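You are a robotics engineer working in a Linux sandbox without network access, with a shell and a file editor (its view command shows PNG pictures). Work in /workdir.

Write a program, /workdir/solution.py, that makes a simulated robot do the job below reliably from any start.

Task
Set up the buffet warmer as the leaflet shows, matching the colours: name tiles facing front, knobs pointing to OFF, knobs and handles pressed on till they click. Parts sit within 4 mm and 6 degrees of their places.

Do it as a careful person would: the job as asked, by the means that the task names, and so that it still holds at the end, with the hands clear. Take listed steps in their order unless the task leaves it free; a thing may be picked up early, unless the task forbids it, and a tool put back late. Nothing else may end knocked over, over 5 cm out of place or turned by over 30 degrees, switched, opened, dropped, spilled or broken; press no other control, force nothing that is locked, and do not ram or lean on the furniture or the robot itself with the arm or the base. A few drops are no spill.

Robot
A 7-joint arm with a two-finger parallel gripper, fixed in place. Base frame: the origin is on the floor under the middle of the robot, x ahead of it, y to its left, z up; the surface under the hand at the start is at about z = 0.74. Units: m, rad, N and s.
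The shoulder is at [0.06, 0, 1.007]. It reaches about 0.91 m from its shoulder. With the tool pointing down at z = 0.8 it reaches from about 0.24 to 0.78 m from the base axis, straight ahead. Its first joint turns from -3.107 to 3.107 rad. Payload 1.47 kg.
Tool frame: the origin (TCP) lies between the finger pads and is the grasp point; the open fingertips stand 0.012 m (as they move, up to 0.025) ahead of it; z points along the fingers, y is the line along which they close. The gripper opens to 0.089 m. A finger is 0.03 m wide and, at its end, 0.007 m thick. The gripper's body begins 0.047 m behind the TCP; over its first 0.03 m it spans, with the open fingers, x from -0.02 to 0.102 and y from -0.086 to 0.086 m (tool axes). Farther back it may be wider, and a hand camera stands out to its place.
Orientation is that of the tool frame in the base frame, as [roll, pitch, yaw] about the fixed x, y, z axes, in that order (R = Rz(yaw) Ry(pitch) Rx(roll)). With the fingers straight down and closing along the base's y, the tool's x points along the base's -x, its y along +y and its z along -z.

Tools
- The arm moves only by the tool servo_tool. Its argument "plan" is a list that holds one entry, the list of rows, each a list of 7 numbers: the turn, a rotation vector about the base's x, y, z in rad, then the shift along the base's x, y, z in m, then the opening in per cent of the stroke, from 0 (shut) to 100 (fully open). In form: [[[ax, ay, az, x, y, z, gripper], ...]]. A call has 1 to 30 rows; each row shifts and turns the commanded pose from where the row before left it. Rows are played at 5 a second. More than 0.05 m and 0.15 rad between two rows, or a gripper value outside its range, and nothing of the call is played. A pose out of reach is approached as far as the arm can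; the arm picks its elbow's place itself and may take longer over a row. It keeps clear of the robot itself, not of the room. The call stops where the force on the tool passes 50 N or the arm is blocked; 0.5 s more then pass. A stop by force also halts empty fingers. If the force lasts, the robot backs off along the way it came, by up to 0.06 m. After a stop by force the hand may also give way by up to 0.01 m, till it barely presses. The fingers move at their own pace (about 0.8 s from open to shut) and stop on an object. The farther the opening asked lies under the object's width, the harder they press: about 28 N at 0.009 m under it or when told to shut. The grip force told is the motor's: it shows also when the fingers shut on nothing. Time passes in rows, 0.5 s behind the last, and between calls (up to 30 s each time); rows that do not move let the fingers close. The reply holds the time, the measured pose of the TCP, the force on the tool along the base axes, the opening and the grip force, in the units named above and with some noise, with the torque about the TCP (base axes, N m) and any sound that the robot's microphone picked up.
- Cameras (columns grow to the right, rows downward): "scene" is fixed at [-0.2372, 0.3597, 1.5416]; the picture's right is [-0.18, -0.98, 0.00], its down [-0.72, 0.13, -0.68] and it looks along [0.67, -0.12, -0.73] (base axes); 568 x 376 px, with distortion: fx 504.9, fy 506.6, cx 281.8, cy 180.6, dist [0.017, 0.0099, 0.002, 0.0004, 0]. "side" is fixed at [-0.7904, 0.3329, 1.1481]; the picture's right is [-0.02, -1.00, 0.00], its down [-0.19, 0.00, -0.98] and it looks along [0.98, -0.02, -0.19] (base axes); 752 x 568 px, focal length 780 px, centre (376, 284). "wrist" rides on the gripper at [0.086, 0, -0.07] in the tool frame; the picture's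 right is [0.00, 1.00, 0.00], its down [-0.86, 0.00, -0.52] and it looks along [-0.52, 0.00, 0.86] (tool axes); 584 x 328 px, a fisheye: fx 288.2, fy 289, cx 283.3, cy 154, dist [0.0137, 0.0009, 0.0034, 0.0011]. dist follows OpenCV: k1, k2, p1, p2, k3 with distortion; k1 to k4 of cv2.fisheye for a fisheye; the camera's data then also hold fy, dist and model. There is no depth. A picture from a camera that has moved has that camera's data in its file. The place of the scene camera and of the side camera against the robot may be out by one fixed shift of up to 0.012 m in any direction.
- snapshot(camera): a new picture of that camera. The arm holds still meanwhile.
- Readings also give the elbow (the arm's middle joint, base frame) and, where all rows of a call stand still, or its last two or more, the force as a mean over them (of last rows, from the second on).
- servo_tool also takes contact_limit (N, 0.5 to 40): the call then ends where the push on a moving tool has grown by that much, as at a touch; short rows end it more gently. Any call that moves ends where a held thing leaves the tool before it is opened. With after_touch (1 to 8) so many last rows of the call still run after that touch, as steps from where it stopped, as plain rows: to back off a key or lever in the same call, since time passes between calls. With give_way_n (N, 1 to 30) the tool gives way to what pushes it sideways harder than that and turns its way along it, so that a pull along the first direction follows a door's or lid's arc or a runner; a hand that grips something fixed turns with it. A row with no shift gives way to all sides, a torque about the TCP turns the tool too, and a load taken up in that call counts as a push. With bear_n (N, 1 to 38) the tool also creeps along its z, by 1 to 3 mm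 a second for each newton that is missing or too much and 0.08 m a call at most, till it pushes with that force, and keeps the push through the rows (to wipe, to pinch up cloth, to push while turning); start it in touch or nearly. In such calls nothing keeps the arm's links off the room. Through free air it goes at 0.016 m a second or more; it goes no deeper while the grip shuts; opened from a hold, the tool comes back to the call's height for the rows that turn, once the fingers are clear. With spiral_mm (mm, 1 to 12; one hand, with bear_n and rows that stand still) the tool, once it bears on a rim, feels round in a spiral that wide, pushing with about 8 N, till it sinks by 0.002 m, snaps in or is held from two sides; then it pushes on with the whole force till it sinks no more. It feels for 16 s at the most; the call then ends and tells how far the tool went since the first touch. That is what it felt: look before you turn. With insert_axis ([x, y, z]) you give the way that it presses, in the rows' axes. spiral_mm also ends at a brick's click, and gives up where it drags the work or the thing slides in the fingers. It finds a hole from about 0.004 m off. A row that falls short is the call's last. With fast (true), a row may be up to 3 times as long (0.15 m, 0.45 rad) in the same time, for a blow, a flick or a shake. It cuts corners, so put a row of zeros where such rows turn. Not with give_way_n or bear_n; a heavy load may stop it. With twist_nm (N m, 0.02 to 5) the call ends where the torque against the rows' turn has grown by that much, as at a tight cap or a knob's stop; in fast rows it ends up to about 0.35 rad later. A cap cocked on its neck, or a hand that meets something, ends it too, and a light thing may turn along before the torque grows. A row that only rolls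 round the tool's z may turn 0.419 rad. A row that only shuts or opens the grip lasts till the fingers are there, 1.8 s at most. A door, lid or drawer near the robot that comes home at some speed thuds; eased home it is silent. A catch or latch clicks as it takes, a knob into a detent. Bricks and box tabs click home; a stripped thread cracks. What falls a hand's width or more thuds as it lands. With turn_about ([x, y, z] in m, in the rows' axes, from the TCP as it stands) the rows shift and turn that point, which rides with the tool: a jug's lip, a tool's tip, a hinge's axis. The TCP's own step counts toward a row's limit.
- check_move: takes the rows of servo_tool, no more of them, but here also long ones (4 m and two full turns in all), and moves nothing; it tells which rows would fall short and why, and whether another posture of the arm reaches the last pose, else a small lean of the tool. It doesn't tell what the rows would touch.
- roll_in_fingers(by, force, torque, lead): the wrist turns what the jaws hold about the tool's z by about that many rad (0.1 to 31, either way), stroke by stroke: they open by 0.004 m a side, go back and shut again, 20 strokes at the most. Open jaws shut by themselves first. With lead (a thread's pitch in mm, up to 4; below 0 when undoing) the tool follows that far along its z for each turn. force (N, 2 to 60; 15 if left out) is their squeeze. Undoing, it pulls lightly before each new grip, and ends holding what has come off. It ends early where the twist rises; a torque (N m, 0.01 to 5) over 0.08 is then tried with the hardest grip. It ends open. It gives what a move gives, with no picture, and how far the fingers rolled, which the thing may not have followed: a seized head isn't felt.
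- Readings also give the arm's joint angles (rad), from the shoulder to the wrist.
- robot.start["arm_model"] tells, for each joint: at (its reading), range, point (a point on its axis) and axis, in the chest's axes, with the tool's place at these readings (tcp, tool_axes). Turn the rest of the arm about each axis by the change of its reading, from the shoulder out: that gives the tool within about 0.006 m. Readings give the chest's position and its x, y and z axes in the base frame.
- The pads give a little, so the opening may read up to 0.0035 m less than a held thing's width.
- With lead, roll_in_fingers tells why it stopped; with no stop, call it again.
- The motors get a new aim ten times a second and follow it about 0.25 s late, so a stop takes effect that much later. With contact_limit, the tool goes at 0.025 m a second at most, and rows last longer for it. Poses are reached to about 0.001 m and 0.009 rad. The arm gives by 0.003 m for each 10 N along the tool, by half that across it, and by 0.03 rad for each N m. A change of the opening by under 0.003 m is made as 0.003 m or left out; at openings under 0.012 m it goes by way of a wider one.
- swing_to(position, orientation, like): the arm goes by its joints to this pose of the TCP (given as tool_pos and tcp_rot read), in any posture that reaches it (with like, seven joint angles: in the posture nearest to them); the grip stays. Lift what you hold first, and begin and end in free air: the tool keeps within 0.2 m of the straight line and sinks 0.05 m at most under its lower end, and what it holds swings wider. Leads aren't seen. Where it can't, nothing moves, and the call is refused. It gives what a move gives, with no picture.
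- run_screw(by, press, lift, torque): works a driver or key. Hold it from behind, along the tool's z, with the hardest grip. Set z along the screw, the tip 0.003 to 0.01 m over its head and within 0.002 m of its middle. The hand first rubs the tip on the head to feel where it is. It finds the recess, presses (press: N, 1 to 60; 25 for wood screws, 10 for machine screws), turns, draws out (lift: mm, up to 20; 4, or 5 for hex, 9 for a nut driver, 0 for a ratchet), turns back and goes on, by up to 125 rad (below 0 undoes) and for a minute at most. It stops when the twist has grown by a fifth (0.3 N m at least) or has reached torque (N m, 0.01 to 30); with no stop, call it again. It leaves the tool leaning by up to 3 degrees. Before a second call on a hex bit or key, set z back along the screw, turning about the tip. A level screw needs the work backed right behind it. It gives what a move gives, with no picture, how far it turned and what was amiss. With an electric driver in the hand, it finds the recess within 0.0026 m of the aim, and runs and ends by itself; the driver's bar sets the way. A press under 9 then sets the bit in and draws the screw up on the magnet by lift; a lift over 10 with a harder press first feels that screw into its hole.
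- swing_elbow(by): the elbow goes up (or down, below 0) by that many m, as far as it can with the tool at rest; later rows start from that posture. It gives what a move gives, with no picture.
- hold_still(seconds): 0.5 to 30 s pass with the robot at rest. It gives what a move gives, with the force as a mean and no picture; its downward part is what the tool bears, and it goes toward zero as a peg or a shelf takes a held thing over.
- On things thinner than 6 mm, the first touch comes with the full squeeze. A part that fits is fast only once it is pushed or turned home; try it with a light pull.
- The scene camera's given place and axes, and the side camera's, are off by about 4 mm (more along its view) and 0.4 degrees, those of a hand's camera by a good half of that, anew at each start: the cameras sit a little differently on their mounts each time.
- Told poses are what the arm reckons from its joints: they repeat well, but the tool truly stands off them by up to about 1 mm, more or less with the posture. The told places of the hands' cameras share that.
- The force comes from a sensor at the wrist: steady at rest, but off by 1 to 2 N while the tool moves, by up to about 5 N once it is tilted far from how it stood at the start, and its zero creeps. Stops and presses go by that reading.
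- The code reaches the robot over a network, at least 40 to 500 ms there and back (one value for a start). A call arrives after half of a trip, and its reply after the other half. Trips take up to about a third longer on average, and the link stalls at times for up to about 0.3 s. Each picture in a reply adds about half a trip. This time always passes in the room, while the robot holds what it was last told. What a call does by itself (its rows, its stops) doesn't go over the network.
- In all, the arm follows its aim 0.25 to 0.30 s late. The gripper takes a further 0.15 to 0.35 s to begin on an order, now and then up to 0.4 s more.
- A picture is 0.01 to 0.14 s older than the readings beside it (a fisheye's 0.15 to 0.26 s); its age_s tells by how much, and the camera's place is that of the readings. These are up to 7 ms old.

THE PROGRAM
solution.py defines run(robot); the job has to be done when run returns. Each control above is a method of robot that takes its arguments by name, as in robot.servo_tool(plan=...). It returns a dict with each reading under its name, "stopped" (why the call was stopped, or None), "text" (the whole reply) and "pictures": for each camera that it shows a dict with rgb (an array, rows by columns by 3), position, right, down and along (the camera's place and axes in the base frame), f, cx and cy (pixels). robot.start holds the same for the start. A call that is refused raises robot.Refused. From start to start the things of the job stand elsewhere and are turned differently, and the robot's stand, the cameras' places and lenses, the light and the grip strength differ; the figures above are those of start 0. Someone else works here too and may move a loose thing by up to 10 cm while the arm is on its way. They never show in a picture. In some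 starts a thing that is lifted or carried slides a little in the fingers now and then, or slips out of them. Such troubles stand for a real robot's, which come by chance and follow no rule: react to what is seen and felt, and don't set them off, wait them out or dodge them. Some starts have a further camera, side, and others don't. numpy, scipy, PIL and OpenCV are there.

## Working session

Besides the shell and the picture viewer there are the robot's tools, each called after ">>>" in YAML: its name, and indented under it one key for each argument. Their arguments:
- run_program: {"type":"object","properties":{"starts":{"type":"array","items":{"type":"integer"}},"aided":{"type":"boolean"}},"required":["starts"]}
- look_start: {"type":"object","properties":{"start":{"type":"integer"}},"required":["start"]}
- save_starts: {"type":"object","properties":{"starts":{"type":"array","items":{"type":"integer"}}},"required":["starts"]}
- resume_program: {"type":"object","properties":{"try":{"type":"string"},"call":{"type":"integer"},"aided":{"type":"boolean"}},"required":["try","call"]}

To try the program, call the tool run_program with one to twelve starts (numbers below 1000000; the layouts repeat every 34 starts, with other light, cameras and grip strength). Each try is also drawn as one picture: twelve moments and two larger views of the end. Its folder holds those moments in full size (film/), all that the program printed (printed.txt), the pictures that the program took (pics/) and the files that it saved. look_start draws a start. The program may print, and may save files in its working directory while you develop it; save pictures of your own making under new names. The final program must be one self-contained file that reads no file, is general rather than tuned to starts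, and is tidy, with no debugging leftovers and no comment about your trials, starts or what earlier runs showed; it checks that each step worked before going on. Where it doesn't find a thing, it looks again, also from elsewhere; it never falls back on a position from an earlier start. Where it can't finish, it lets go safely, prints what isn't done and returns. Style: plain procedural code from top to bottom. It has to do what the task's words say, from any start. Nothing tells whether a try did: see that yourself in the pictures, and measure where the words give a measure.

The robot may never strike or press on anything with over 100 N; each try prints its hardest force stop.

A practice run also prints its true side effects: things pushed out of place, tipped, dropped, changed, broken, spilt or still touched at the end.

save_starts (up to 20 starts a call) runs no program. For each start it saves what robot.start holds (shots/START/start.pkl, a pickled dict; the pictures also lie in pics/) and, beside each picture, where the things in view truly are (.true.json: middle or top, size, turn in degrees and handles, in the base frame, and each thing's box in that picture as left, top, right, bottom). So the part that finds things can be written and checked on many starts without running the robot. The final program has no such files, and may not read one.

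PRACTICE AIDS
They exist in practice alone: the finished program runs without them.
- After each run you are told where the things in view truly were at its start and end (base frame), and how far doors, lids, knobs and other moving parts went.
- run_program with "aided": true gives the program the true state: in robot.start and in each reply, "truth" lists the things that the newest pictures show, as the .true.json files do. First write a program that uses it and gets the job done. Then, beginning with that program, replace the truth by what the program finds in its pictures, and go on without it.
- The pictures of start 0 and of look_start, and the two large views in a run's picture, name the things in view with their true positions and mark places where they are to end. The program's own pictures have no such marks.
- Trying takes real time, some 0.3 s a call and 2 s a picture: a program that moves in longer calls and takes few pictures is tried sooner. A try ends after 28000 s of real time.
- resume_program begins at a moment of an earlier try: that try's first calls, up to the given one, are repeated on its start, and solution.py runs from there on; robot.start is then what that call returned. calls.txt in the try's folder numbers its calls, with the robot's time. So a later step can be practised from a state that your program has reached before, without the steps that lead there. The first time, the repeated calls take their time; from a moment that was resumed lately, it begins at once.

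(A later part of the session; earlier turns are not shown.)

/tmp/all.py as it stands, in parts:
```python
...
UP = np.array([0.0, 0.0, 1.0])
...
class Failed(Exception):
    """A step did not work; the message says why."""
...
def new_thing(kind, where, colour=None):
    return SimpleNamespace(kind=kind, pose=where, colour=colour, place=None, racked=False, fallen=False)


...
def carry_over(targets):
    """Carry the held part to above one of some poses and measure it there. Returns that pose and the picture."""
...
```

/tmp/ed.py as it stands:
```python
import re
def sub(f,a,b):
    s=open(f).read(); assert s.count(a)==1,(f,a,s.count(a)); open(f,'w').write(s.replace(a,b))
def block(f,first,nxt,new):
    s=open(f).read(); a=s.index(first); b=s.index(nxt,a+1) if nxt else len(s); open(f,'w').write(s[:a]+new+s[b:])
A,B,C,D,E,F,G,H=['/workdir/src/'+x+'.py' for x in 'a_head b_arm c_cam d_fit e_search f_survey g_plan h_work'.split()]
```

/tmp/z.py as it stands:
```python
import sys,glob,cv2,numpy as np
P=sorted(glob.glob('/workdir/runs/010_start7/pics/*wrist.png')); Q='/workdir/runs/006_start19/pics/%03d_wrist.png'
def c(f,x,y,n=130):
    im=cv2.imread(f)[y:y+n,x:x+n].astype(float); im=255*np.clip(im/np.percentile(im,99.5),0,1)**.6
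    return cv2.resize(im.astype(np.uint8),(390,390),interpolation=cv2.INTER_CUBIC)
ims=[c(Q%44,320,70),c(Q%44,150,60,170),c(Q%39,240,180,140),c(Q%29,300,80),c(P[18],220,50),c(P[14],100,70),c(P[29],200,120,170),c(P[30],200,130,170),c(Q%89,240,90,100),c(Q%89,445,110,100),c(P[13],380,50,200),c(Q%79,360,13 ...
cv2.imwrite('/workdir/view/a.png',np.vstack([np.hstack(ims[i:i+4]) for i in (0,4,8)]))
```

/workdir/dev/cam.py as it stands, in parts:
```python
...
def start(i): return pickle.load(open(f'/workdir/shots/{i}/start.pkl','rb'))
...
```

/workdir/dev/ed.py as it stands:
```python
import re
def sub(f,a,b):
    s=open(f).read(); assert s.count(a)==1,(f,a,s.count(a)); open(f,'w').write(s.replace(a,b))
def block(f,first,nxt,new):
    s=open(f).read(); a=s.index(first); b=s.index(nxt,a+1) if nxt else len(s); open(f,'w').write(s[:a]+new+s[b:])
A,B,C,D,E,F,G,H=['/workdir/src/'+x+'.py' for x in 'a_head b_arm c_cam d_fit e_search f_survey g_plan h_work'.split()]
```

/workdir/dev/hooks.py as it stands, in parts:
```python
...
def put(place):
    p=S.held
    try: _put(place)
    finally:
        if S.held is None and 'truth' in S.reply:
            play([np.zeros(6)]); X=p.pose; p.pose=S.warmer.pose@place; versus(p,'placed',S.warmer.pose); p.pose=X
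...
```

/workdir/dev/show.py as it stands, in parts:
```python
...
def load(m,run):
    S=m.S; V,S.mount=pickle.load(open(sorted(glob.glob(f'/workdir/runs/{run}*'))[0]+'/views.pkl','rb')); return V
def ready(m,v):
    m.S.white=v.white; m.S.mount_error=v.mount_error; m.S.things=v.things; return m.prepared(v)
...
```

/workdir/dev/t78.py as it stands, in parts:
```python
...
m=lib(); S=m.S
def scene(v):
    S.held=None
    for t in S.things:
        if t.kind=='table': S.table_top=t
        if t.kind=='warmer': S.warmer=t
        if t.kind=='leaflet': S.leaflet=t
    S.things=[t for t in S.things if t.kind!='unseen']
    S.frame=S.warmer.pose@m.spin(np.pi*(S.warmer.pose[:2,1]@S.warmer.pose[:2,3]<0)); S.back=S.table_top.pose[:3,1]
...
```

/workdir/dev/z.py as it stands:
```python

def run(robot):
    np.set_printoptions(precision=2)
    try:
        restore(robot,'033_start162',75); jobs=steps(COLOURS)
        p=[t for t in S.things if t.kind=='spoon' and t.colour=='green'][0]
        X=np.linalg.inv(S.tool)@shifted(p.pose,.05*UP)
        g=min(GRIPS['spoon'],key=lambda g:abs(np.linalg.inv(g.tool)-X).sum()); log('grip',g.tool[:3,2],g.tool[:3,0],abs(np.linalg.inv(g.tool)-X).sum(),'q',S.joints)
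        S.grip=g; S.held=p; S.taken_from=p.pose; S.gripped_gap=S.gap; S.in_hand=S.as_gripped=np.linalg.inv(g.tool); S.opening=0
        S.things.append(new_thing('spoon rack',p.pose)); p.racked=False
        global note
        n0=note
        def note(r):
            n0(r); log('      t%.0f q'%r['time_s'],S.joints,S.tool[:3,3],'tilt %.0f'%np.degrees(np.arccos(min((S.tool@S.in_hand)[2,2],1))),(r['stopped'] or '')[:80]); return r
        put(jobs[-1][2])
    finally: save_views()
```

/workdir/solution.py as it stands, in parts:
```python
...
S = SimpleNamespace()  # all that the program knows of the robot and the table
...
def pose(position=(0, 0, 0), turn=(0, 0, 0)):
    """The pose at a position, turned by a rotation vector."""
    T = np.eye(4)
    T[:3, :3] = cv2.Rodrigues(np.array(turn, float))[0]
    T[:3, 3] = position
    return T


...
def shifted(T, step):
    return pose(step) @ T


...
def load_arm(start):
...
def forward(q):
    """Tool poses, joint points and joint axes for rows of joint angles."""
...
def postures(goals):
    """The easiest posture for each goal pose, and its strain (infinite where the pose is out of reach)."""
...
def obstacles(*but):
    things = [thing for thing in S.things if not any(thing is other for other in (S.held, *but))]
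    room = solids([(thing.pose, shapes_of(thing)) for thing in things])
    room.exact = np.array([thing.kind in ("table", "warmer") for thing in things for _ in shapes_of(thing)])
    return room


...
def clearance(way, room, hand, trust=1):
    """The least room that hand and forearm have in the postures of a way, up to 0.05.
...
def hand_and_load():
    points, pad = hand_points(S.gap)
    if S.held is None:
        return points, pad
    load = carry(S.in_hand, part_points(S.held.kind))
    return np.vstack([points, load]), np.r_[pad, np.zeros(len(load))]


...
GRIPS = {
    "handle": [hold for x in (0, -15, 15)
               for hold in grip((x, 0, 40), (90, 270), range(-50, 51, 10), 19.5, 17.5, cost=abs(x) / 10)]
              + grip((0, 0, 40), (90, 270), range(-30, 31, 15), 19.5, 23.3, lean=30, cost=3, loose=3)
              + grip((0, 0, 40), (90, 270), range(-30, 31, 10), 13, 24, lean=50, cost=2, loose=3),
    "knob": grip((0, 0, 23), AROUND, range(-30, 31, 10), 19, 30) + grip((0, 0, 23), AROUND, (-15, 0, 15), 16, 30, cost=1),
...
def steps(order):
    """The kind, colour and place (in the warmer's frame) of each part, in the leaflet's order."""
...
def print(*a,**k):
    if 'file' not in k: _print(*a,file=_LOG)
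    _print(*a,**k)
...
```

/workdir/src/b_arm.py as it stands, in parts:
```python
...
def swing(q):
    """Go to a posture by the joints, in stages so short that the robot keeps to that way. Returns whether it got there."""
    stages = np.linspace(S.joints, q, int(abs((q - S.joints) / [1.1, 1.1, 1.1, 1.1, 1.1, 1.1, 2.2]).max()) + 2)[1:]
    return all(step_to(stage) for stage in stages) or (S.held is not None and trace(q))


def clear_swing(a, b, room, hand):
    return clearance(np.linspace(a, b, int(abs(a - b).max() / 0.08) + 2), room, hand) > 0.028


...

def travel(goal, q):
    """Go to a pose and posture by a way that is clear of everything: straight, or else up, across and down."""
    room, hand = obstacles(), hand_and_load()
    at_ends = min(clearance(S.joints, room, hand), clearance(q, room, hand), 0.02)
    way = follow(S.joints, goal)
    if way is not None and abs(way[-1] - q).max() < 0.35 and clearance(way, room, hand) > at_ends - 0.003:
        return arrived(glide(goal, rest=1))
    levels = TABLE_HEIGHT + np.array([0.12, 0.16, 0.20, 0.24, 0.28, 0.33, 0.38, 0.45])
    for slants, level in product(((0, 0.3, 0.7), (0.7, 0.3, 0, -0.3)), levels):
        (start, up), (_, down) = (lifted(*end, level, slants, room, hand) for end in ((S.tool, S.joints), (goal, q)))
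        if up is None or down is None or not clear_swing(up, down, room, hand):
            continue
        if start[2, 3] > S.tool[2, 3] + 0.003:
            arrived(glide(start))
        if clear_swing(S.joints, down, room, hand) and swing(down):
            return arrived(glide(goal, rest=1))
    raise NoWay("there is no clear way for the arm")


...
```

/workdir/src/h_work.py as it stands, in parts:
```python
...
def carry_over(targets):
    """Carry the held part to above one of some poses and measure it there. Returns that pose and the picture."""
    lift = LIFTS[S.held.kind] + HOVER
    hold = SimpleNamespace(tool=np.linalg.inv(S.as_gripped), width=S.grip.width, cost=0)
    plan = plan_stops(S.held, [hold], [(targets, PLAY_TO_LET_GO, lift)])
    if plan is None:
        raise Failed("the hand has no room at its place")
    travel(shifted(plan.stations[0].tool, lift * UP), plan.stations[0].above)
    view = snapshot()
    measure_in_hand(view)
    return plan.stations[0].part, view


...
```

>>> resume_program:
  try: "036_start196"
  call: 520
  aided: true

```text
start 196: the program crashed; ended at 1185 s after 27 calls; force stops 0; side effects: bw spoon green is still touched; picture: runs/037_start196/film.png
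truly, at the start (base frame, m): buffet warmer middle [0.599, 0.469, 0.783], turned -42.0 degrees; yellow crock middle [0.266, 0.621, 0.778], turned -126.0 degrees; crock lid middle [0.658, 0.066, 0.763], turned 45.0 degrees; yellow name tile middle [0.381, 0.326, 0.774], turned -38.0 degrees; yellow buffet spoon middle [0.537, 0.173, 0.816], turned -48.0 degrees; red crock middle [0.376, 0.705, 0.778], turned 134.0 degrees; crock lid middle [0.847, -0.007, 0.763], turned -152.0 degrees; red name tile middle [0.263, 0.419, 0.774], turned -38.0 degrees; red buffet spoon middle [0.497, 0.217, 0.816], turned -48.0 degrees; green crock middle [0.182, 0.519, 0.778], turned 121.0 degrees; crock lid middle [0.77, 0.121, 0.763], turned 47.0 degrees; green name tile middle [0.322, 0.373, 0.774], turned -38.0 degrees; green buffet spoon middle [0.457, 0.262, 0.816], turned -48.0 degrees; white heat knob middle [0.312, 0.519, 0.75], turned -39.0 degrees; white heat knob middle [0.374, 0.47, 0.75], turned -114.0 degrees; white heat knob middle [0.429, 0.378, 0.75], turned 42.0 degrees
truly, at the end (base frame, m): buffet warmer middle [0.599, 0.469, 0.783], turned -42.0 degrees; yellow crock middle [0.521, 0.569, 0.803], turned 174.0 degrees; crock lid middle [0.614, 0.486, 0.859], turned 78.0 degrees; yellow name tile middle [0.437, 0.516, 0.794], turned -42.0 degrees; yellow buffet spoon middle [0.57, 0.625, 0.844], turned -42.0 degrees; red crock middle [0.613, 0.487, 0.803], turned 92.0 degrees; crock lid middle [0.708, 0.404, 0.859], turned -119.0 degrees; red name tile middle [0.53, 0.433, 0.794], turned -42.0 degrees; red buffet spoon middle [0.664, 0.541, 0.844], turned -41.0 degrees; green crock middle [0.708, 0.403, 0.803], turned 82.0 degrees; crock lid middle [0.521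, 0.57, 0.859], turned 80.0 degrees; green name tile middle [0.624, 0.35, 0.794], turned -41.0 degrees; green buffet spoon middle [0.772, -0.128, 1.333], turned -102.0 degrees; white heat knob middle [0.48, 0.478, 0.782], turned -39.0 degrees; white heat knob middle [0.573, 0.395, 0.782], turned -41.0 degrees; white heat knob middle [0.667, 0.312, 0.782], turned -42.0 degrees
Traceback (most recent call last):
  File "solution.py", line 2008, in run
    put(jobs[-1][2])
    ~~~^^^^^^^^^^^^^
  File "solution.py", line 1920, in put
    try: _put(place)
         ~~~~^^^^^^^
  File "solution.py", line 1665, in put
    seat = as_seen(*carry_over(same_poses(part.kind, S.warmer.pose @ place)))
                    ~~~~~~~~~~^^^^^^^^^^^^^^^^^^^^^^^^^^^^^^^^^^^^^^^^^^^^^^
  File "solution.py", line 1517, in carry_over
    travel(shifted(plan.stations[0].tool, lift * UP), plan.stations[0].above)
    ~~~~~~^^^^^^^^^^^^^^^^^^^^^^^^^^^^^^^^^^^^^^^^^^^^^^^^^^^^^^^^^^^^^^^^^^^
  File "solution.py", line 455, in travel
    raise NoWay("there is no clear way for the arm")
<run_path>.NoWay: there is no clear way for the arm
```

```bash
cd /workdir; cut -c1-220 runs/037_start196/log.txt | head -90
```

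```text
grip [-0.    0.64 -0.77] [-0.    0.77  0.64] 0.16465320366908087 q [-0.04  0.08  0.4   2.7  -0.67 -0.37  0.32]
    t1144 NEWPOS buffet warmer [599. 469. 783.] tilt 0 yaw -42.0 tool [ 452.6  257.1 1019.7] was []
    t1144 NEWPOS yellow crock [521. 569. 803.] tilt 0 yaw 174.0 tool [ 452.6  257.1 1019.7] was []
    t1144 NEWPOS crock lid [614. 486. 859.] tilt 0 yaw 78.0 tool [ 452.6  257.1 1019.7] was []
    t1144 NEWPOS yellow name tile [437. 516. 794.] tilt 0 yaw -42.0 tool [ 452.6  257.1 1019.7] was []
    t1144 NEWPOS yellow buffet spoon [570. 625. 844.] tilt 0 yaw -42.0 tool [ 452.6  257.1 1019.7] was []
    t1144 NEWPOS red crock [613. 487. 803.] tilt 0 yaw 92.0 tool [ 452.6  257.1 1019.7] was []
    t1144 NEWPOS crock lid [708. 404. 859.] tilt 0 yaw -119.0 tool [ 452.6  257.1 1019.7] was [array([614., 486., 859.])]
    t1144 NEWPOS red name tile [530. 433. 794.] tilt 0 yaw -42.0 tool [ 452.6  257.1 1019.7] was []
    t1144 NEWPOS red buffet spoon [664. 541. 844.] tilt 0 yaw -41.0 tool [ 452.6  257.1 1019.7] was []
    t1144 NEWPOS green crock [708. 403. 803.] tilt 0 yaw 82.0 tool [ 452.6  257.1 1019.7] was []
    t1144 NEWPOS crock lid [521. 570. 859.] tilt 0 yaw 80.0 tool [ 452.6  257.1 1019.7] was [array([614., 486., 859.])]
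    t1144 NEWPOS green name tile [624. 350. 794.] tilt 0 yaw -41.0 tool [ 452.6  257.1 1019.7] was []
    t1144 NEWPOS white heat knob [480. 478. 782.] tilt 0 yaw -39.0 tool [ 452.6  257.1 1019.7] was []
    t1144 NEWPOS white heat knob [573. 395. 782.] tilt 0 yaw -41.0 tool [ 452.6  257.1 1019.7] was [array([480., 478., 782.])]
    t1144 NEWPOS white heat knob [667. 312. 782.] tilt 0 yaw -42.0 tool [ 452.6  257.1 1019.7] was [array([573., 395., 782.])]
      t1144 q [-0.28 -0.12  0.62  2.06 -2.54 -0.59  2.35] [0.45 0.26 1.02] tilt 0 
    swing refused [-0.28 -0.12  0.62  2.06 -2.54 -0.59  2.35] [-0.03  0.14  0.45  1.79 -1.62 -0.2   1.41] [ 607.5   366.75 1172.15] it found no way there; nothing moved
      t1148 q [ 1.42  0.08 -1.02  1.76 -2.38 -0.72  2.5 ] [0.47 0.34 1.1 ] tilt 16 
      t1149 q [ 1.47  0.46 -1.36  1.56 -2.16 -0.98  2.25] [0.51 0.33 1.09] tilt 0 
      t1151 q [ 1.25  0.66 -1.36  1.23 -2.   -1.19  2.35] [0.54 0.35 1.12] tilt 1 
      t1152 q [ 0.89  0.83 -1.3   0.66 -1.89 -1.37  2.62] [0.57 0.36 1.15] tilt 1 
    swing refused [ 0.89  0.83 -1.3   0.66 -1.89 -1.37  2.62] [-0.6   0.52  1.49  1.58 -0.73  0.82  0.31] [ 607.5   366.75 1172.15] it found no way there; nothing moved
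      t1154 q [ 0.79  0.88 -1.31  0.48 -1.81 -1.42  2.72] [0.58 0.36 1.15] tilt 1 
    t1154 play {'contact_limit': 12} asked [33.1   4.55 22.65] went [2.7 0.8 2.3] F [-0.6  0.2 -1.1] gap 33.6 |  out of reach, approached as far as the arm can: row 1 (row 1: the arm is stretched; short by 0.017 m and 0.
    swing refused [ 0.79  0.88 -1.31  0.48 -1.81 -1.42  2.72] [ 0.62  0.62 -0.6   0.96 -0.78 -0.36  1.14] [ 750.49  331.97 1406.58] it found no way there; nothing moved
    swing ended in [ 0.73  0.86 -1.25  0.49 -1.75 -1.42  2.65] wanted [ 0.77  0.93 -1.56  0.54 -1.47 -1.49  2.62]
      t1156 q [ 0.73  0.86 -1.25  0.49 -1.75 -1.42  2.65] [0.58 0.36 1.16] tilt 5 
      t1158 q [ 0.59  0.86 -1.2   0.56 -1.67 -1.43  2.71] [0.62 0.29 1.16] tilt 15 
      t1159 q [ 0.45  0.83 -1.02  0.58 -1.75 -1.39  2.8 ] [0.65 0.24 1.16] tilt 23 
      t1160 q [ 0.44  0.76 -1.03  0.62 -1.72 -1.3   2.79] [0.67 0.23 1.21] tilt 25 
      t1162 q [ 0.27  1.05 -1.91  0.62 -0.94 -1.48  2.96] [0.72 0.08 1.18] tilt 26 
      t1163 q [ 0.23  1.03 -1.96  0.59 -1.01 -1.37  2.97] [0.74 0.03 1.2 ] tilt 24 
    swing refused [ 0.23  1.03 -1.96  0.59 -1.01 -1.37  2.97] [ 0.51  0.79  0.31  0.62 -0.2   1.28 -0.17] [ 658.08  448.08 1127.3 ] it found no way there; nothing moved
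      t1167 q [ 0.28  0.96 -1.71  0.47 -1.28 -1.34  2.93] [0.73 0.09 1.19] tilt 19 
    t1167 play {'contact_limit': 12} asked [-86.62 420.98 -73.3 ] went [-15.1  65.4 -13.6] F [-0.4 -0.7 -1.1] gap 33.6 |  out of reach, approached as far as the arm can: row 3 (row 3: the arm is stretched; short by 0.019
    swing refused [ 0.28  0.96 -1.71  0.47 -1.28 -1.34  2.93] [ 0.36  0.57 -0.8   0.97 -0.52 -0.25  1.26] [ 797.6    14.46 1476.93] it found no way there; nothing moved
      t1171 q [ 0.1   0.73 -0.41  0.51 -1.94 -1.09  2.97] [0.71 0.18 1.26] tilt 45 
      t1174 q [ 0.17  0.98 -2.39  0.58 -0.53 -1.53  2.96] [0.69 0.05 1.3 ] tilt 27 
      t1175 q [ 0.11  0.93 -2.35  0.6  -0.56 -1.52  2.97] [ 0.68 -0.    1.33] tilt 31 
      t1177 q [ 0.37  0.92 -2.45  0.67 -0.63 -1.5   2.9 ] [0.67 0.11 1.35] tilt 32 
      t1179 q [ 0.3   0.86 -2.44  0.64 -0.7  -1.42  2.96] [0.66 0.05 1.39] tilt 37 
      t1183 q [ 0.09  0.6  -1.08  0.65 -1.91 -0.76  2.94] [ 0.73 -0.13  1.37] tilt 46 
    swing refused [ 0.09  0.6  -1.08  0.65 -1.91 -0.76  2.94] [ 0.05  0.58 -0.08  0.62  0.11  1.2   0.14] [ 776.71   26.47 1290.77] it found no way there; nothing moved
      t1184 q [ 0.03  0.68 -1.22  0.5  -1.77 -0.85  3.02] [ 0.74 -0.13  1.36] tilt 45 
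    t1184 play {'contact_limit': 12} asked [ 41.81 161.17 -74.93] went [ 1.6  4.  -2.8] F [-1.4 -1.2 -0.7] gap 33.6 |  out of reach, approached as far as the arm can: row 1 (row 1: joint 7 at its end (1 is at the shoulde
```

```bash
cd /workdir; cp /tmp/src_036/*.py src/; ./mk; cmp solution.py /tmp/solution_036.py && echo restored; cd dev; cat > t94.py <<'E'
from t78 import *
import pickle
np.set_printoptions(precision=2,suppress=True,linewidth=200)
run='033_start162'; V=load(m,run); v=ready(m,V[74]); scene(v); st=pickle.load(open('/workdir/shots/26/start.pkl','rb')); m.load_arm(st)
p=[t for t in S.things if t.kind=='spoon' and t.colour=='green'][0]; T=[S.warmer.pose@m.steps(m.COLOURS)[-1][2]]
S.held=p; S.gap=.0335
def dev(qa,qb):
    way=np.linspace(qa,qb,15); Ts=m.forward(way)[0]
    tilt=[np.degrees(np.arccos(np.clip((t@S.in_hand)[2,2],-1,1))) for t in Ts]
    return 'tilt %.0f clear %.3f'%(max(tilt),m.clearance(way,room,hand))
for q0 in ([-0.04,0.08,0.4,2.7,-0.67,-0.37,0.32],[0.39,-0.05,0.01,2.8,-0.46,-0.51,0.22],[0.3,-0.05,0.0,2.78,-0.8,-0.5,0.45]):
    q0=np.array(q0); T0=m.forward(q0[None])[0][0]; S.in_hand=np.linalg.inv(T0)@m.shifted(p.pose,.05*m.UP); room,hand=m.obstacles(),m.hand_and_load()
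    print('q0',q0,np.degrees(np.arccos(-T0[2,2])))
    for r in (.06,.09,.12,.16,.2,.25):
        q,c=m.postures([m.shifted(T0,r*m.UP)]); print('  ',r,q[0],c,dev(q0,q[0]))
E
python t94.py
```

```text
restored
q0 [-0.04  0.08  0.4   2.7  -0.67 -0.37  0.32] 40.48502034498672
   0.06 [ 1.28 -0.23 -0.65  2.71  0.43 -0.09 -0.59] [1.38] tilt 9 clear 0.042
   0.09 [ 0.92 -0.28 -0.3   2.68  0.43  0.03 -0.57] [0.8] tilt 9 clear 0.041
   0.12 [ 0.73 -0.34 -0.13  2.65  0.4   0.15 -0.53] [0.4] tilt 9 clear 0.041
   0.16 [ 0.7  -0.42 -0.12  2.59  0.26  0.28 -0.4 ] [0.05] tilt 10 clear 0.041
   0.2 [ 0.66 -0.47 -0.1   2.51  0.21  0.41 -0.34] [0.03] tilt 11 clear 0.041
   0.25 [ 0.64 -0.5  -0.08  2.39  0.17  0.56 -0.3 ] [0.02] tilt 12 clear 0.041
q0 [ 0.39 -0.05  0.01  2.8  -0.46 -0.51  0.22] 50.22725416241125
   0.06 [ 0.97 -0.32 -0.45  2.79 -0.12 -0.22 -0.09] [2.14] tilt 3 clear 0.047
   0.09 [ 0.88 -0.4  -0.25  2.75  0.36 -0.1  -0.45] [1.39] tilt 5 clear 0.045
   0.12 [ 0.75 -0.46 -0.14  2.7   0.31  0.02 -0.39] [0.77] tilt 5 clear 0.045
   0.16 [ 0.67 -0.52 -0.08  2.63  0.24  0.16 -0.33] [0.31] tilt 6 clear 0.045
   0.2 [ 0.68 -0.57 -0.11  2.55  0.13  0.29 -0.23] [0.02] tilt 6 clear 0.046
   0.25 [ 0.66 -0.59 -0.09  2.42  0.11  0.44 -0.2 ] [0.01] tilt 6 clear 0.046
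q0 [ 0.3  -0.05  0.    2.78 -0.8  -0.5   0.45] 47.888749405708474
   0.06 [ 1.2  -0.4  -0.48  2.76  0.8  -0.14 -0.89] [1.94] tilt 10 clear 0.044
   0.09 [ 0.93 -0.45 -0.27  2.75  0.53 -0.01 -0.64] [1.27] tilt 9 clear 0.043
   0.12 [ 0.8  -0.51 -0.18  2.72  0.43  0.11 -0.53] [0.61] tilt 9 clear 0.042
   0.16 [ 0.71 -0.56 -0.12  2.65  0.34  0.25 -0.44] [0.08] tilt 10 clear 0.042
   0.2 [ 0.72 -0.6  -0.14  2.56  0.22  0.37 -0.33] [0.04] tilt 10 clear 0.043
   0.25 [ 0.69 -0.62 -0.12  2.43  0.18  0.51 -0.29] [0.03] tilt 11 clear 0.043
```

```bash
cd /workdir/dev; python - <<'E'
from ed import *
sub(B,'def travel(goal, q):','''def unbend():
    """Raise a held part by the joints if the wrist is bent back: on a straight way up, the wrist would flip."""
    if S.joints[5] < 0:
        (q,), (cost,) = postures([shifted(S.tool, 0.17 * UP)])
        if np.isfinite(cost) and clear_swing(S.joints, q, obstacles(), hand_and_load()):
            swing(q)


def travel(goal, q):''')
sub(H,'''        raise Failed("the hand has no room at its place")
''','''        raise Failed("the hand has no room at its place")
    unbend()
''')
E
cd ..; ./mk dev/z.py
```

```text
(no output)
```

>>> resume_program:
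  try: "036_start196"
  call: 520
  aided: true

```text
start 196: the program ran to its end; ended at 1271 s after 65 calls; force stops 0; side effects: none; picture: runs/038_start196/film.png
truly, at the start (base frame, m): buffet warmer middle [0.599, 0.469, 0.783], turned -42.0 degrees; yellow crock middle [0.266, 0.621, 0.778], turned -126.0 degrees; crock lid middle [0.658, 0.066, 0.763], turned 45.0 degrees; yellow name tile middle [0.381, 0.326, 0.774], turned -38.0 degrees; yellow buffet spoon middle [0.537, 0.173, 0.816], turned -48.0 degrees; red crock middle [0.376, 0.705, 0.778], turned 134.0 degrees; crock lid middle [0.847, -0.007, 0.763], turned -152.0 degrees; red name tile middle [0.263, 0.419, 0.774], turned -38.0 degrees; red buffet spoon middle [0.497, 0.217, 0.816], turned -48.0 degrees; green crock middle [0.182, 0.519, 0.778], turned 121.0 degrees; crock lid middle [0.77, 0.121, 0.763], turned 47.0 degrees; green name tile middle [0.322, 0.373, 0.774], turned -38.0 degrees; green buffet spoon middle [0.457, 0.262, 0.816], turned -48.0 degrees; white heat knob middle [0.312, 0.519, 0.75], turned -39.0 degrees; white heat knob middle [0.374, 0.47, 0.75], turned -114.0 degrees; white heat knob middle [0.429, 0.378, 0.75], turned 42.0 degrees
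truly, at the end (base frame, m): buffet warmer middle [0.599, 0.469, 0.783], turned -42.0 degrees; yellow crock middle [0.521, 0.569, 0.803], turned 174.0 degrees; crock lid middle [0.614, 0.486, 0.859], turned 78.0 degrees; yellow name tile middle [0.437, 0.516, 0.794], turned -42.0 degrees; yellow buffet spoon middle [0.57, 0.625, 0.844], turned -42.0 degrees; red crock middle [0.613, 0.487, 0.803], turned 92.0 degrees; crock lid middle [0.708, 0.404, 0.859], turned -119.0 degrees; red name tile middle [0.53, 0.433, 0.794], turned -42.0 degrees; red buffet spoon middle [0.664, 0.541, 0.844], turned -41.0 degrees; green crock middle [0.708, 0.403, 0.803], turned 82.0 degrees; crock lid middle [0.521, 0.57, 0.859], turned 80.0 degrees; green name tile middle [0.624, 0.35, 0.794], turned -41.0 degrees; green buffet spoon middle [0.757, 0.458, 0.844], turned -42.0 degrees; white heat knob middle [0.48, 0.478, 0.782], turned -39.0 degrees; white heat knob middle [0.573, 0.395, 0.782], turned -41.0 degrees; white heat knob middle [0.667, 0.312, 0.782], turned -42.0 degrees
```

```bash
cd /workdir; cp /tmp/solution_036.py solution.py; grep -v NEWPOS runs/038_start196/log.txt | cut -c1-220 | head -60
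```

```text
grip [-0.    0.64 -0.77] [-0.    0.77  0.64] 0.16465320366908087 q [-0.04  0.08  0.4   2.7  -0.67 -0.37  0.32]
      t1144 q [-0.28 -0.12  0.62  2.06 -2.54 -0.59  2.35] [0.45 0.26 1.02] tilt 0 
    swing refused [-0.28 -0.12  0.62  2.06 -2.54 -0.59  2.35] [-0.03  0.14  0.45  1.79 -1.62 -0.2   1.41] [ 607.72  366.75 1171.43] it found no way there; nothing moved
      t1147 q [-0.23 -0.09  0.58  2.03 -2.38 -0.53  2.19] [0.47 0.29 1.05] tilt 7 
    t1147 play {'contact_limit': 12} asked [21.9  32.8  24.95] went [21.8 32.3 25.3] F [-0.9  0.4 -1.4] gap 33.6 |  
      t1150 q [-0.21 -0.03  0.58  1.96 -2.3  -0.47  2.1 ] [0.5  0.32 1.07] tilt 13 
    t1150 play {'contact_limit': 12} asked [23.26 27.37 26.72] went [24.1 27.4 27.3] F [-1.1  0.5 -1.3] gap 33.6 |  
      t1152 q [-0.2   0.01  0.58  1.94 -2.1  -0.41  1.91] [0.52 0.34 1.1 ] tilt 19 
    t1152 play {'contact_limit': 12} asked [23.48 20.63 26.59] went [22.9 20.7 26.4] F [-2.1  0.5 -1.3] gap 33.6 |  
      t1155 q [-0.2   0.05  0.59  1.9  -1.96 -0.34  1.76] [0.55 0.35 1.12] tilt 24 
    t1155 play {'contact_limit': 12} asked [25.86 14.59 25.88] went [25.8 14.6 25.3] F [-1.8  0.5 -1.8] gap 33.6 |  
      t1157 q [-0.21  0.1   0.63  1.83 -1.89 -0.27  1.68] [0.57 0.36 1.15] tilt 27 
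    t1157 play {'contact_limit': 12} asked [25.92  9.17 23.39] went [25.5  9.4 23.3] F [-2.3  0.7 -1.9] gap 33.6 |  
      t1160 q [-0.08  0.15  0.51  1.75 -1.89 -0.21  1.68] [0.6  0.37 1.17] tilt 30 
    t1160 play {'contact_limit': 12} asked [26.42  4.24 18.84] went [26.9  3.6 18.8] F [-2.3  0.5 -2. ] gap 33.6 |  
      t1162 q [ 0.14  0.17  0.27  1.74 -1.58 -0.18  1.39] [0.62 0.37 1.18] tilt 32 
    t1162 play {'contact_limit': 12} asked [25.08  1.36 13.86] went [25.3  1.4 14.8] F [-2.3  0.6 -1.6] gap 33.6 |  
      t1163 q [ 0.07  0.2   0.37  1.73 -1.31 -0.1   1.11] [0.65 0.37 1.19] tilt 32 
    t1163 play {'contact_limit': 12} asked [24.31 -1.99  7.38] went [22.7 -1.2  9. ] F [-2.3  0.4 -0.2] gap 33.6 |  
      t1166 q [ 0.04  0.27  0.43  1.67 -1.2  -0.04  0.99] [0.67 0.36 1.19] tilt 32 
    t1166 play {'contact_limit': 12} asked [24.45 -4.29  0.97] went [26.  -4.2 -0.5] F [-2.2  0.1 -2. ] gap 33.6 |  
      t1168 q [ 0.04  0.3   0.45  1.62 -1.16  0.05  0.92] [0.69 0.36 1.19] tilt 30 
    t1168 play {'contact_limit': 12} asked [19.   -4.01 -1.59] went [18.4 -3.8 -2.1] F [-1.9  0.  -1.7] gap 33.6 |  
      t1170 q [ 0.03  0.36  0.48  1.57 -1.08  0.13  0.82] [0.71 0.35 1.18] tilt 28 
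    t1170 play {'contact_limit': 12} asked [18.27 -3.5  -7.86] went [18.4 -4.  -8.1] F [-1.6  0.  -1.9] gap 33.6 |  
      t1172 q [ 0.01  0.41  0.53  1.52 -1.    0.21  0.7 ] [0.72 0.35 1.17] tilt 25 
    t1172 play {'contact_limit': 12} asked [ 14.2   -1.21 -12.84] went [ 13.7  -1.2 -13.8] F [-1.3 -0.1 -1.5] gap 33.6 |  
      t1174 q [-0.01  0.48  0.59  1.46 -0.92  0.3   0.58] [0.74 0.35 1.15] tilt 21 
    t1174 play {'contact_limit': 12} asked [ 11.11   0.64 -16.03] went [ 11.5   0.5 -15.6] F [-1.3 -0.5 -1.4] gap 33.6 |  
      t1176 q [-0.    0.53  0.62  1.42 -0.87  0.36  0.5 ] [0.74 0.36 1.13] tilt 18 
    t1176 play {'contact_limit': 12} asked [  6.24   3.8  -20.41] went [  6.    4.6 -20.2] F [-0.9 -0.2 -1.6] gap 33.6 |  
      t1178 q [-0.01  0.59  0.67  1.37 -0.81  0.44  0.39] [0.74 0.36 1.11] tilt 14 
    t1178 play {'contact_limit': 12} asked [  2.78   6.31 -22.17] went [  2.8   5.2 -22.4] F [-0.8 -0.1 -1.1] gap 33.6 |  
      t1180 q [-0.01  0.66  0.72  1.32 -0.75  0.5   0.29] [0.74 0.38 1.09] tilt 10 
    t1180 play {'contact_limit': 12} asked [ -1.58  11.92 -22.68] went [ -1.7  12.6 -21.7] F [-0.7  0.  -1.1] gap 33.6 |  
      t1182 q [-0.01  0.72  0.76  1.28 -0.7   0.56  0.18] [0.74 0.39 1.06] tilt 7 
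    t1182 play {'contact_limit': 12} asked [ -5.43  13.91 -23.83] went [ -5.3  14.  -24. ] F [-0.6 -0.4 -1.3] gap 33.6 |  
      t1184 q [-0.    0.78  0.82  1.25 -0.65  0.61  0.08] [0.73 0.41 1.04] tilt 3 
    t1184 play {'contact_limit': 12} asked [ -9.45  18.19 -21.65] went [ -9.1  17.  -22.2] F [-0.7  0.1 -1.3] gap 33.6 |  
      t1186 q [ 0.    0.86  0.89  1.21 -0.65  0.66 -0.  ] [0.71 0.43 1.02] tilt 0 
    t1186 play {'contact_limit': 12} asked [-13.17  22.9  -19.4 ] went [-13.4  23.9 -19. ] F [-0.9  0.2 -1.1] gap 33.6 |  
      t1188 q [ 0.16  1.09  0.81  0.94 -0.67  0.65 -0.07] [0.75 0.45 0.96] tilt 0 
    v0 fit spoon 0.05 d [-0.09  0.   -0.08] t [-0.   -0.05  0.  ] in hand
      slid [-0.09  0.   -0.08]
      t1190 q [ 0.16  1.09  0.81  0.94 -0.67  0.65 -0.07] [0.75 0.45 0.96] tilt 0 
      TRUE in hand-est [ 0.51  0.75 -0.29] yaw -1.3 tilt 0
    v0 fit warmer 0.69 d [-0.3  -2.85  0.03] t [0.   0.   0.09] [0. 0. 0.] r[0. 0. 0.]
      t1191 q [ 0.16  1.08  0.81  0.95 -0.67  0.66 -0.07] [0.75 0.45 0.96] tilt 0 
      t1192 q [ 0.15  1.08  0.82  0.95 -0.67  0.65 -0.08] [0.75 0.45 0.95] tilt 0 
      t1199 q [ 0.14  1.11  0.79  0.99 -0.68  0.59 -0.07] [0.75 0.45 0.93] tilt 0 
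      t1201 q [ 0.14  1.11  0.79  0.99 -0.67  0.59 -0.07] [0.75 0.45 0.93] tilt 0 stopped in row 5: the force on the tool changed by as much as was asked; the com
      t1203 q [ 0.14  1.11  0.79  0.99 -0.67  0.59 -0.07] [0.75 0.45 0.93] tilt 0 stopped in row 4: the force on the tool changed by as much as was asked; the com
      above 34.4 at [124.91  72.89] 0.5 F [-0.58 -0.25 -0.3 ] off [ 0.64 -0.05] gap 33.6
      t1204 q [ 0.15  1.07  0.81  0.95 -0.65  0.65 -0.09] [0.75 0.45 0.96] tilt 0 
      t1205 q [ 0.16  1.08  0.8   0.93 -0.65  0.66 -0.09] [0.76 0.45 0.96] tilt 0 
      t1207 q [ 0.15  1.07  0.8   0.96 -0.65  0.63 -0.08] [0.75 0.45 0.96] tilt 0 
      t1214 q [ 0.15  1.1   0.78  0.99 -0.66  0.57 -0.07] [0.75 0.45 0.93] tilt 0 
      t1215 q [ 0.15  1.1   0.77  0.99 -0.66  0.57 -0.07] [0.75 0.45 0.93] tilt 1 stopped in row 5: the force on the tool changed by as much as was asked; the com
      t1217 q [ 0.15  1.1   0.77  0.99 -0.66  0.57 -0.07] [0.75 0.45 0.93] tilt 1 stopped in row 4: the force on the tool changed by as much as was asked; the com
      above 34.6 at [129.7   73.57] -0.1 F [-0.8  -0.31 -0.2 ] off [-0.6  -0.15] gap 33.6
```

```bash
cd /workdir/dev; python - <<'E'
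from ed import *
block(B,'def unbend():','def travel(goal, q):','''def unbend():
    """Raise a held part by the joints if the wrist is bent back: on a straight way up, the wrist would flip."""
    if S.joints[5] < 0:
        (q,), (cost,) = postures([shifted(S.tool, 0.17 * UP)])
        if np.isfinite(cost) and clearance(np.linspace(S.joints, q, 30), obstacles(), hand_and_load()) > 0.01:
            swing(q)


''')
s=open('t94.py').read().replace("S.held=p;","S.things.append(m.new_thing('spoon rack',p.pose)); S.held=p;").replace("(.06,.09,.12,.16,.2,.25)","(.17,)"); open('t94.py','w').write(s)
s=open('z.py').read().replace("put(jobs[-1][2])","carry_over([S.warmer.pose@jobs[-1][2]])"); open('z.py','w').write(s)
E
python t94.py; cd ..; ./mk dev/z.py
```

```text
q0 [-0.04  0.08  0.4   2.7  -0.67 -0.37  0.32] 40.48502034498672
   0.17 [ 0.69 -0.43 -0.11  2.57  0.24  0.31 -0.38] [0.04] tilt 11 clear 0.020
q0 [ 0.39 -0.05  0.01  2.8  -0.46 -0.51  0.22] 50.22725416241125
   0.17 [ 0.66 -0.53 -0.07  2.61  0.23  0.19 -0.32] [0.2] tilt 6 clear 0.020
q0 [ 0.3  -0.05  0.    2.78 -0.8  -0.5   0.45] 47.888749405708474
   0.17 [ 0.75 -0.58 -0.17  2.63  0.24  0.27 -0.36] [0.05] tilt 10 clear 0.020
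```

>>> resume_program:
  try: "036_start196"
  call: 520
  aided: true

```text
start 196: the program ran to its end; ended at 1188 s after 25 calls; force stops 0; side effects: bw spoon green is still touched; picture: runs/039_start196/film.png
truly, at the start (base frame, m): buffet warmer middle [0.599, 0.469, 0.783], turned -42.0 degrees; yellow crock middle [0.266, 0.621, 0.778], turned -126.0 degrees; crock lid middle [0.658, 0.066, 0.763], turned 45.0 degrees; yellow name tile middle [0.381, 0.326, 0.774], turned -38.0 degrees; yellow buffet spoon middle [0.537, 0.173, 0.816], turned -48.0 degrees; red crock middle [0.376, 0.705, 0.778], turned 134.0 degrees; crock lid middle [0.847, -0.007, 0.763], turned -152.0 degrees; red name tile middle [0.263, 0.419, 0.774], turned -38.0 degrees; red buffet spoon middle [0.497, 0.217, 0.816], turned -48.0 degrees; green crock middle [0.182, 0.519, 0.778], turned 121.0 degrees; crock lid middle [0.77, 0.121, 0.763], turned 47.0 degrees; green name tile middle [0.322, 0.373, 0.774], turned -38.0 degrees; green buffet spoon middle [0.457, 0.262, 0.816], turned -48.0 degrees; white heat knob middle [0.312, 0.519, 0.75], turned -39.0 degrees; white heat knob middle [0.374, 0.47, 0.75], turned -114.0 degrees; white heat knob middle [0.429, 0.378, 0.75], turned 42.0 degrees
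truly, at the end (base frame, m): buffet warmer middle [0.599, 0.469, 0.783], turned -42.0 degrees; yellow crock middle [0.521, 0.569, 0.803], turned 174.0 degrees; crock lid middle [0.614, 0.486, 0.859], turned 78.0 degrees; yellow name tile middle [0.437, 0.516, 0.794], turned -42.0 degrees; yellow buffet spoon middle [0.57, 0.625, 0.844], turned -42.0 degrees; red crock middle [0.613, 0.487, 0.803], turned 92.0 degrees; crock lid middle [0.708, 0.404, 0.859], turned -119.0 degrees; red name tile middle [0.53, 0.433, 0.794], turned -42.0 degrees; red buffet spoon middle [0.664, 0.541, 0.844], turned -41.0 degrees; green crock middle [0.708, 0.403, 0.803], turned 82.0 degrees; crock lid middle [0.521, 0.57, 0.859], turned 80.0 degrees; green name tile middle [0.624, 0.35, 0.794], turned -41.0 degrees; green buffet spoon middle [0.757, 0.458, 0.908], turned -42.0 degrees; white heat knob middle [0.48, 0.478, 0.782], turned -39.0 degrees; white heat knob middle [0.573, 0.395, 0.782], turned -41.0 degrees; white heat knob middle [0.667, 0.312, 0.782], turned -42.0 degrees
```

```bash
cd /workdir; cp /tmp/solution_036.py solution.py; grep -v NEWPOS runs/039_start196/log.txt | cut -c1-220 | head -40
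```

```text
grip [-0.    0.64 -0.77] [-0.    0.77  0.64] 0.16465320366908087 q [-0.04  0.08  0.4   2.7  -0.67 -0.37  0.32]
      t1144 q [-0.28 -0.13  0.62  2.07 -2.55 -0.58  2.37] [0.45 0.26 1.02] tilt 0 
    swing refused [-0.28 -0.13  0.62  2.07 -2.55 -0.58  2.37] [-0.03  0.14  0.45  1.79 -1.62 -0.2   1.42] [ 606.76  367.33 1172.6 ] it found no way there; nothing moved
      t1148 q [-0.23 -0.08  0.58  2.02 -2.39 -0.53  2.2 ] [0.47 0.29 1.05] tilt 7 
    t1148 play {'contact_limit': 12} asked [21.87 33.2  26.02] went [21.6 33.1 26. ] F [-1.   0.2 -1.6] gap 33.6 |  
      t1150 q [-0.21 -0.04  0.59  1.96 -2.31 -0.47  2.13] [0.5  0.32 1.07] tilt 13 
    t1150 play {'contact_limit': 12} asked [23.11 27.07 27.1 ] went [23.3 26.7 28. ] F [-1.3  0.4 -1.5] gap 33.6 |  
      t1153 q [-0.19 -0.    0.57  1.94 -2.1  -0.4   1.9 ] [0.52 0.34 1.1 ] tilt 19 
    t1153 play {'contact_limit': 12} asked [23.85 21.11 26.31] went [23.4 21.3 25.8] F [-2.   0.5 -2. ] gap 33.6 |  
      t1155 q [-0.19  0.05  0.59  1.89 -1.97 -0.34  1.77] [0.55 0.35 1.13] tilt 24 
    t1155 play {'contact_limit': 12} asked [25.5  14.53 26.26] went [25.5 14.9 26.4] F [-2.1  0.6 -1.7] gap 33.6 |  
      t1157 q [-0.16  0.1   0.58  1.81 -1.95 -0.27  1.75] [0.57 0.36 1.15] tilt 27 
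    t1157 play {'contact_limit': 12} asked [25.7   8.84 22.71] went [26.1  9.1 23. ] F [-2.   0.8 -1.6] gap 33.6 |  
      t1160 q [-0.13  0.15  0.56  1.75 -1.9  -0.21  1.7 ] [0.6  0.37 1.17] tilt 30 
    t1160 play {'contact_limit': 12} asked [25.48  4.23 18.5 ] went [25.5  3.4 18. ] F [-2.5  0.5 -1.9] gap 33.6 |  
      t1162 q [ 0.14  0.16  0.28  1.74 -1.58 -0.17  1.4 ] [0.62 0.37 1.18] tilt 32 
    t1162 play {'contact_limit': 12} asked [25.49  1.54 14.33] went [24.9  1.8 14.2] F [-2.4  0.5 -2.4] gap 33.6 |  
      t1164 q [ 0.07  0.21  0.37  1.73 -1.31 -0.11  1.11] [0.65 0.37 1.19] tilt 32 
    t1164 play {'contact_limit': 12} asked [25.1  -2.23  8.45] went [25.4 -2.   8.3] F [-2.4  0.5 -2.1] gap 33.6 |  
      t1165 q [ 0.06  0.25  0.4   1.67 -1.24 -0.02  1.03] [0.67 0.36 1.19] tilt 32 
    t1165 play {'contact_limit': 12} asked [22.56 -3.75  2.71] went [23.  -3.4  4. ] F [-2.3  0.  -1.4] gap 33.6 |  
      t1167 q [ 0.04  0.3   0.45  1.62 -1.14  0.05  0.91] [0.69 0.36 1.19] tilt 30 
    t1167 play {'contact_limit': 12} asked [20.16 -4.3  -4.41] went [19.7 -4.7 -5.6] F [-1.9  0.2 -1.5] gap 33.6 |  
      t1169 q [ 0.04  0.36  0.47  1.57 -1.09  0.12  0.83] [0.71 0.35 1.18] tilt 28 
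    t1169 play {'contact_limit': 12} asked [18.21 -2.93 -7.26] went [18.2 -2.6 -7.6] F [-1.8 -0.2 -1.5] gap 33.6 |  
      t1170 q [ 0.02  0.41  0.53  1.51 -0.99  0.21  0.7 ] [0.72 0.35 1.17] tilt 25 
    t1170 play {'contact_limit': 12} asked [ 14.43  -2.09 -12.83] went [ 14.7  -2.1 -12.4] F [-1.5 -0.4 -1.5] gap 33.6 |  
      t1172 q [-0.    0.47  0.59  1.46 -0.91  0.3   0.58] [0.73 0.35 1.15] tilt 21 
    t1172 play {'contact_limit': 12} asked [ 10.43   0.62 -17.53] went [  9.9   0.4 -17.4] F [-1.1 -0.7 -1.4] gap 33.6 |  
      t1174 q [-0.    0.53  0.62  1.42 -0.86  0.36  0.5 ] [0.74 0.36 1.13] tilt 18 
    t1174 play {'contact_limit': 12} asked [  7.27   3.83 -20.23] went [  7.6   3.8 -20.1] F [-1.  -0.5 -1.3] gap 33.6 |  
      t1176 q [-0.01  0.59  0.67  1.37 -0.8   0.44  0.37] [0.74 0.36 1.11] tilt 14 
    t1176 play {'contact_limit': 12} asked [  2.31   7.08 -22.22] went [  2.6   6.  -22.5] F [-0.5 -0.6 -1.6] gap 33.6 |  
      t1178 q [-0.    0.65  0.71  1.33 -0.76  0.49  0.29] [0.74 0.38 1.08] tilt 10 
    t1178 play {'contact_limit': 12} asked [ -1.74  11.83 -22.76] went [ -2.1  12.9 -22.9] F [-0.7 -0.3 -1. ] gap 33.6 |  
      t1180 q [ 0.    0.72  0.76  1.27 -0.7   0.57  0.17] [0.74 0.39 1.06] tilt 6 
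    t1180 play {'contact_limit': 12} asked [ -5.07  13.45 -22.84] went [ -4.6  13.3 -22. ] F [-0.7  0.  -1.1] gap 33.6 |  
      t1182 q [ 0.01  0.78  0.81  1.25 -0.66  0.6   0.09] [0.73 0.41 1.04] tilt 3 
    t1182 play {'contact_limit': 12} asked [ -9.68  18.36 -22.81] went [ -9.7  18.7 -22.6] F [-0.5  0.1 -1.1] gap 33.6 |  
      t1184 q [-0.01  0.86  0.9   1.22 -0.64  0.65 -0.01] [0.71 0.43 1.02] tilt 0 
```

```bash
cd /workdir/dev; grep -n "unbend" ../runs/039_start196/solution.py; cat > t95.py <<'E'
from t78 import *
import pickle
np.set_printoptions(precision=3,suppress=True,linewidth=200)
run='033_start162'; V=load(m,run); v=ready(m,V[75]); scene(v); st=pickle.load(open('/workdir/shots/26/start.pkl','rb')); m.load_arm(st)
p=[t for t in S.things if t.kind=='spoon' and t.colour=='green'][0]
S.joints=np.array([-0.04,0.08,0.4,2.7,-0.67,-0.37,0.32]); S.tool=m.forward(S.joints[None])[0][0]; S.gap=.0336
X=np.linalg.inv(S.tool)@m.shifted(p.pose,.05*m.UP)
g=min(m.GRIPS['spoon'],key=lambda g:abs(np.linalg.inv(g.tool)-X).sum()); print(np.linalg.inv(g.tool)-X, S.tool[:3,3], p.pose[:3,3])
S.held=p; S.in_hand=np.linalg.inv(g.tool); S.things.append(m.new_thing('spoon rack',p.pose)); p.racked=False
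print((S.tool@S.in_hand)[:3,3])
(q,),(c,)=m.postures([m.shifted(S.tool,.17*m.UP)]); print(q,c)
print([round(m.clearance(w,m.obstacles(),m.hand_and_load()),3) for w in np.linspace(S.joints,q,30)])
E
python t95.py
```

```text
426:def unbend():
1512:    unbend()
[[ 0.016  0.006 -0.006 -0.031]
 [ 0.    -0.026  0.006 -0.001]
 [ 0.021 -0.006 -0.005  0.039]
 [ 0.     0.     0.     0.   ]] [0.454 0.259 0.863] [0.457 0.262 0.752]
[0.458 0.264 0.752]
[ 0.686 -0.433 -0.114  2.572  0.24   0.311 -0.38 ] 0.04110374728715774
[np.float64(-0.006), np.float64(-0.007), np.float64(-0.002), np.float64(0.005), np.float64(0.012), np.float64(0.006), np.float64(0.003), np.float64(0.009), np.float64(0.014), np.float64(0.02), np.float64(0.027), np.float64(0.033), np.float64(0.04), np.float64(0.046), 0.05, 0.05, 0.05, 0.05, 0.05, 0.05, 0.05, 0.05, 0.05, 0.05, 0.05, 0.05, 0.05, 0.05, 0.05, 0.05]
```

```bash
cd /workdir; cp /tmp/src_036/*.py src/; ./mk; cmp solution.py /tmp/solution_036.py && cmp solution.py runs/036_start203/solution.py && echo "identical to the tested build"; grep -n -E "open\(|pickle|truth|/workdir|log\(" solution.py | head; wc -l solution.py
```

```text
identical to the tested build
484:    red, blue = np.log(r / g), np.log(b / g)
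806:            shade = np.log(sample(view.smooth, pixels).sum(2) + 0.1)
1832 solution.py
```

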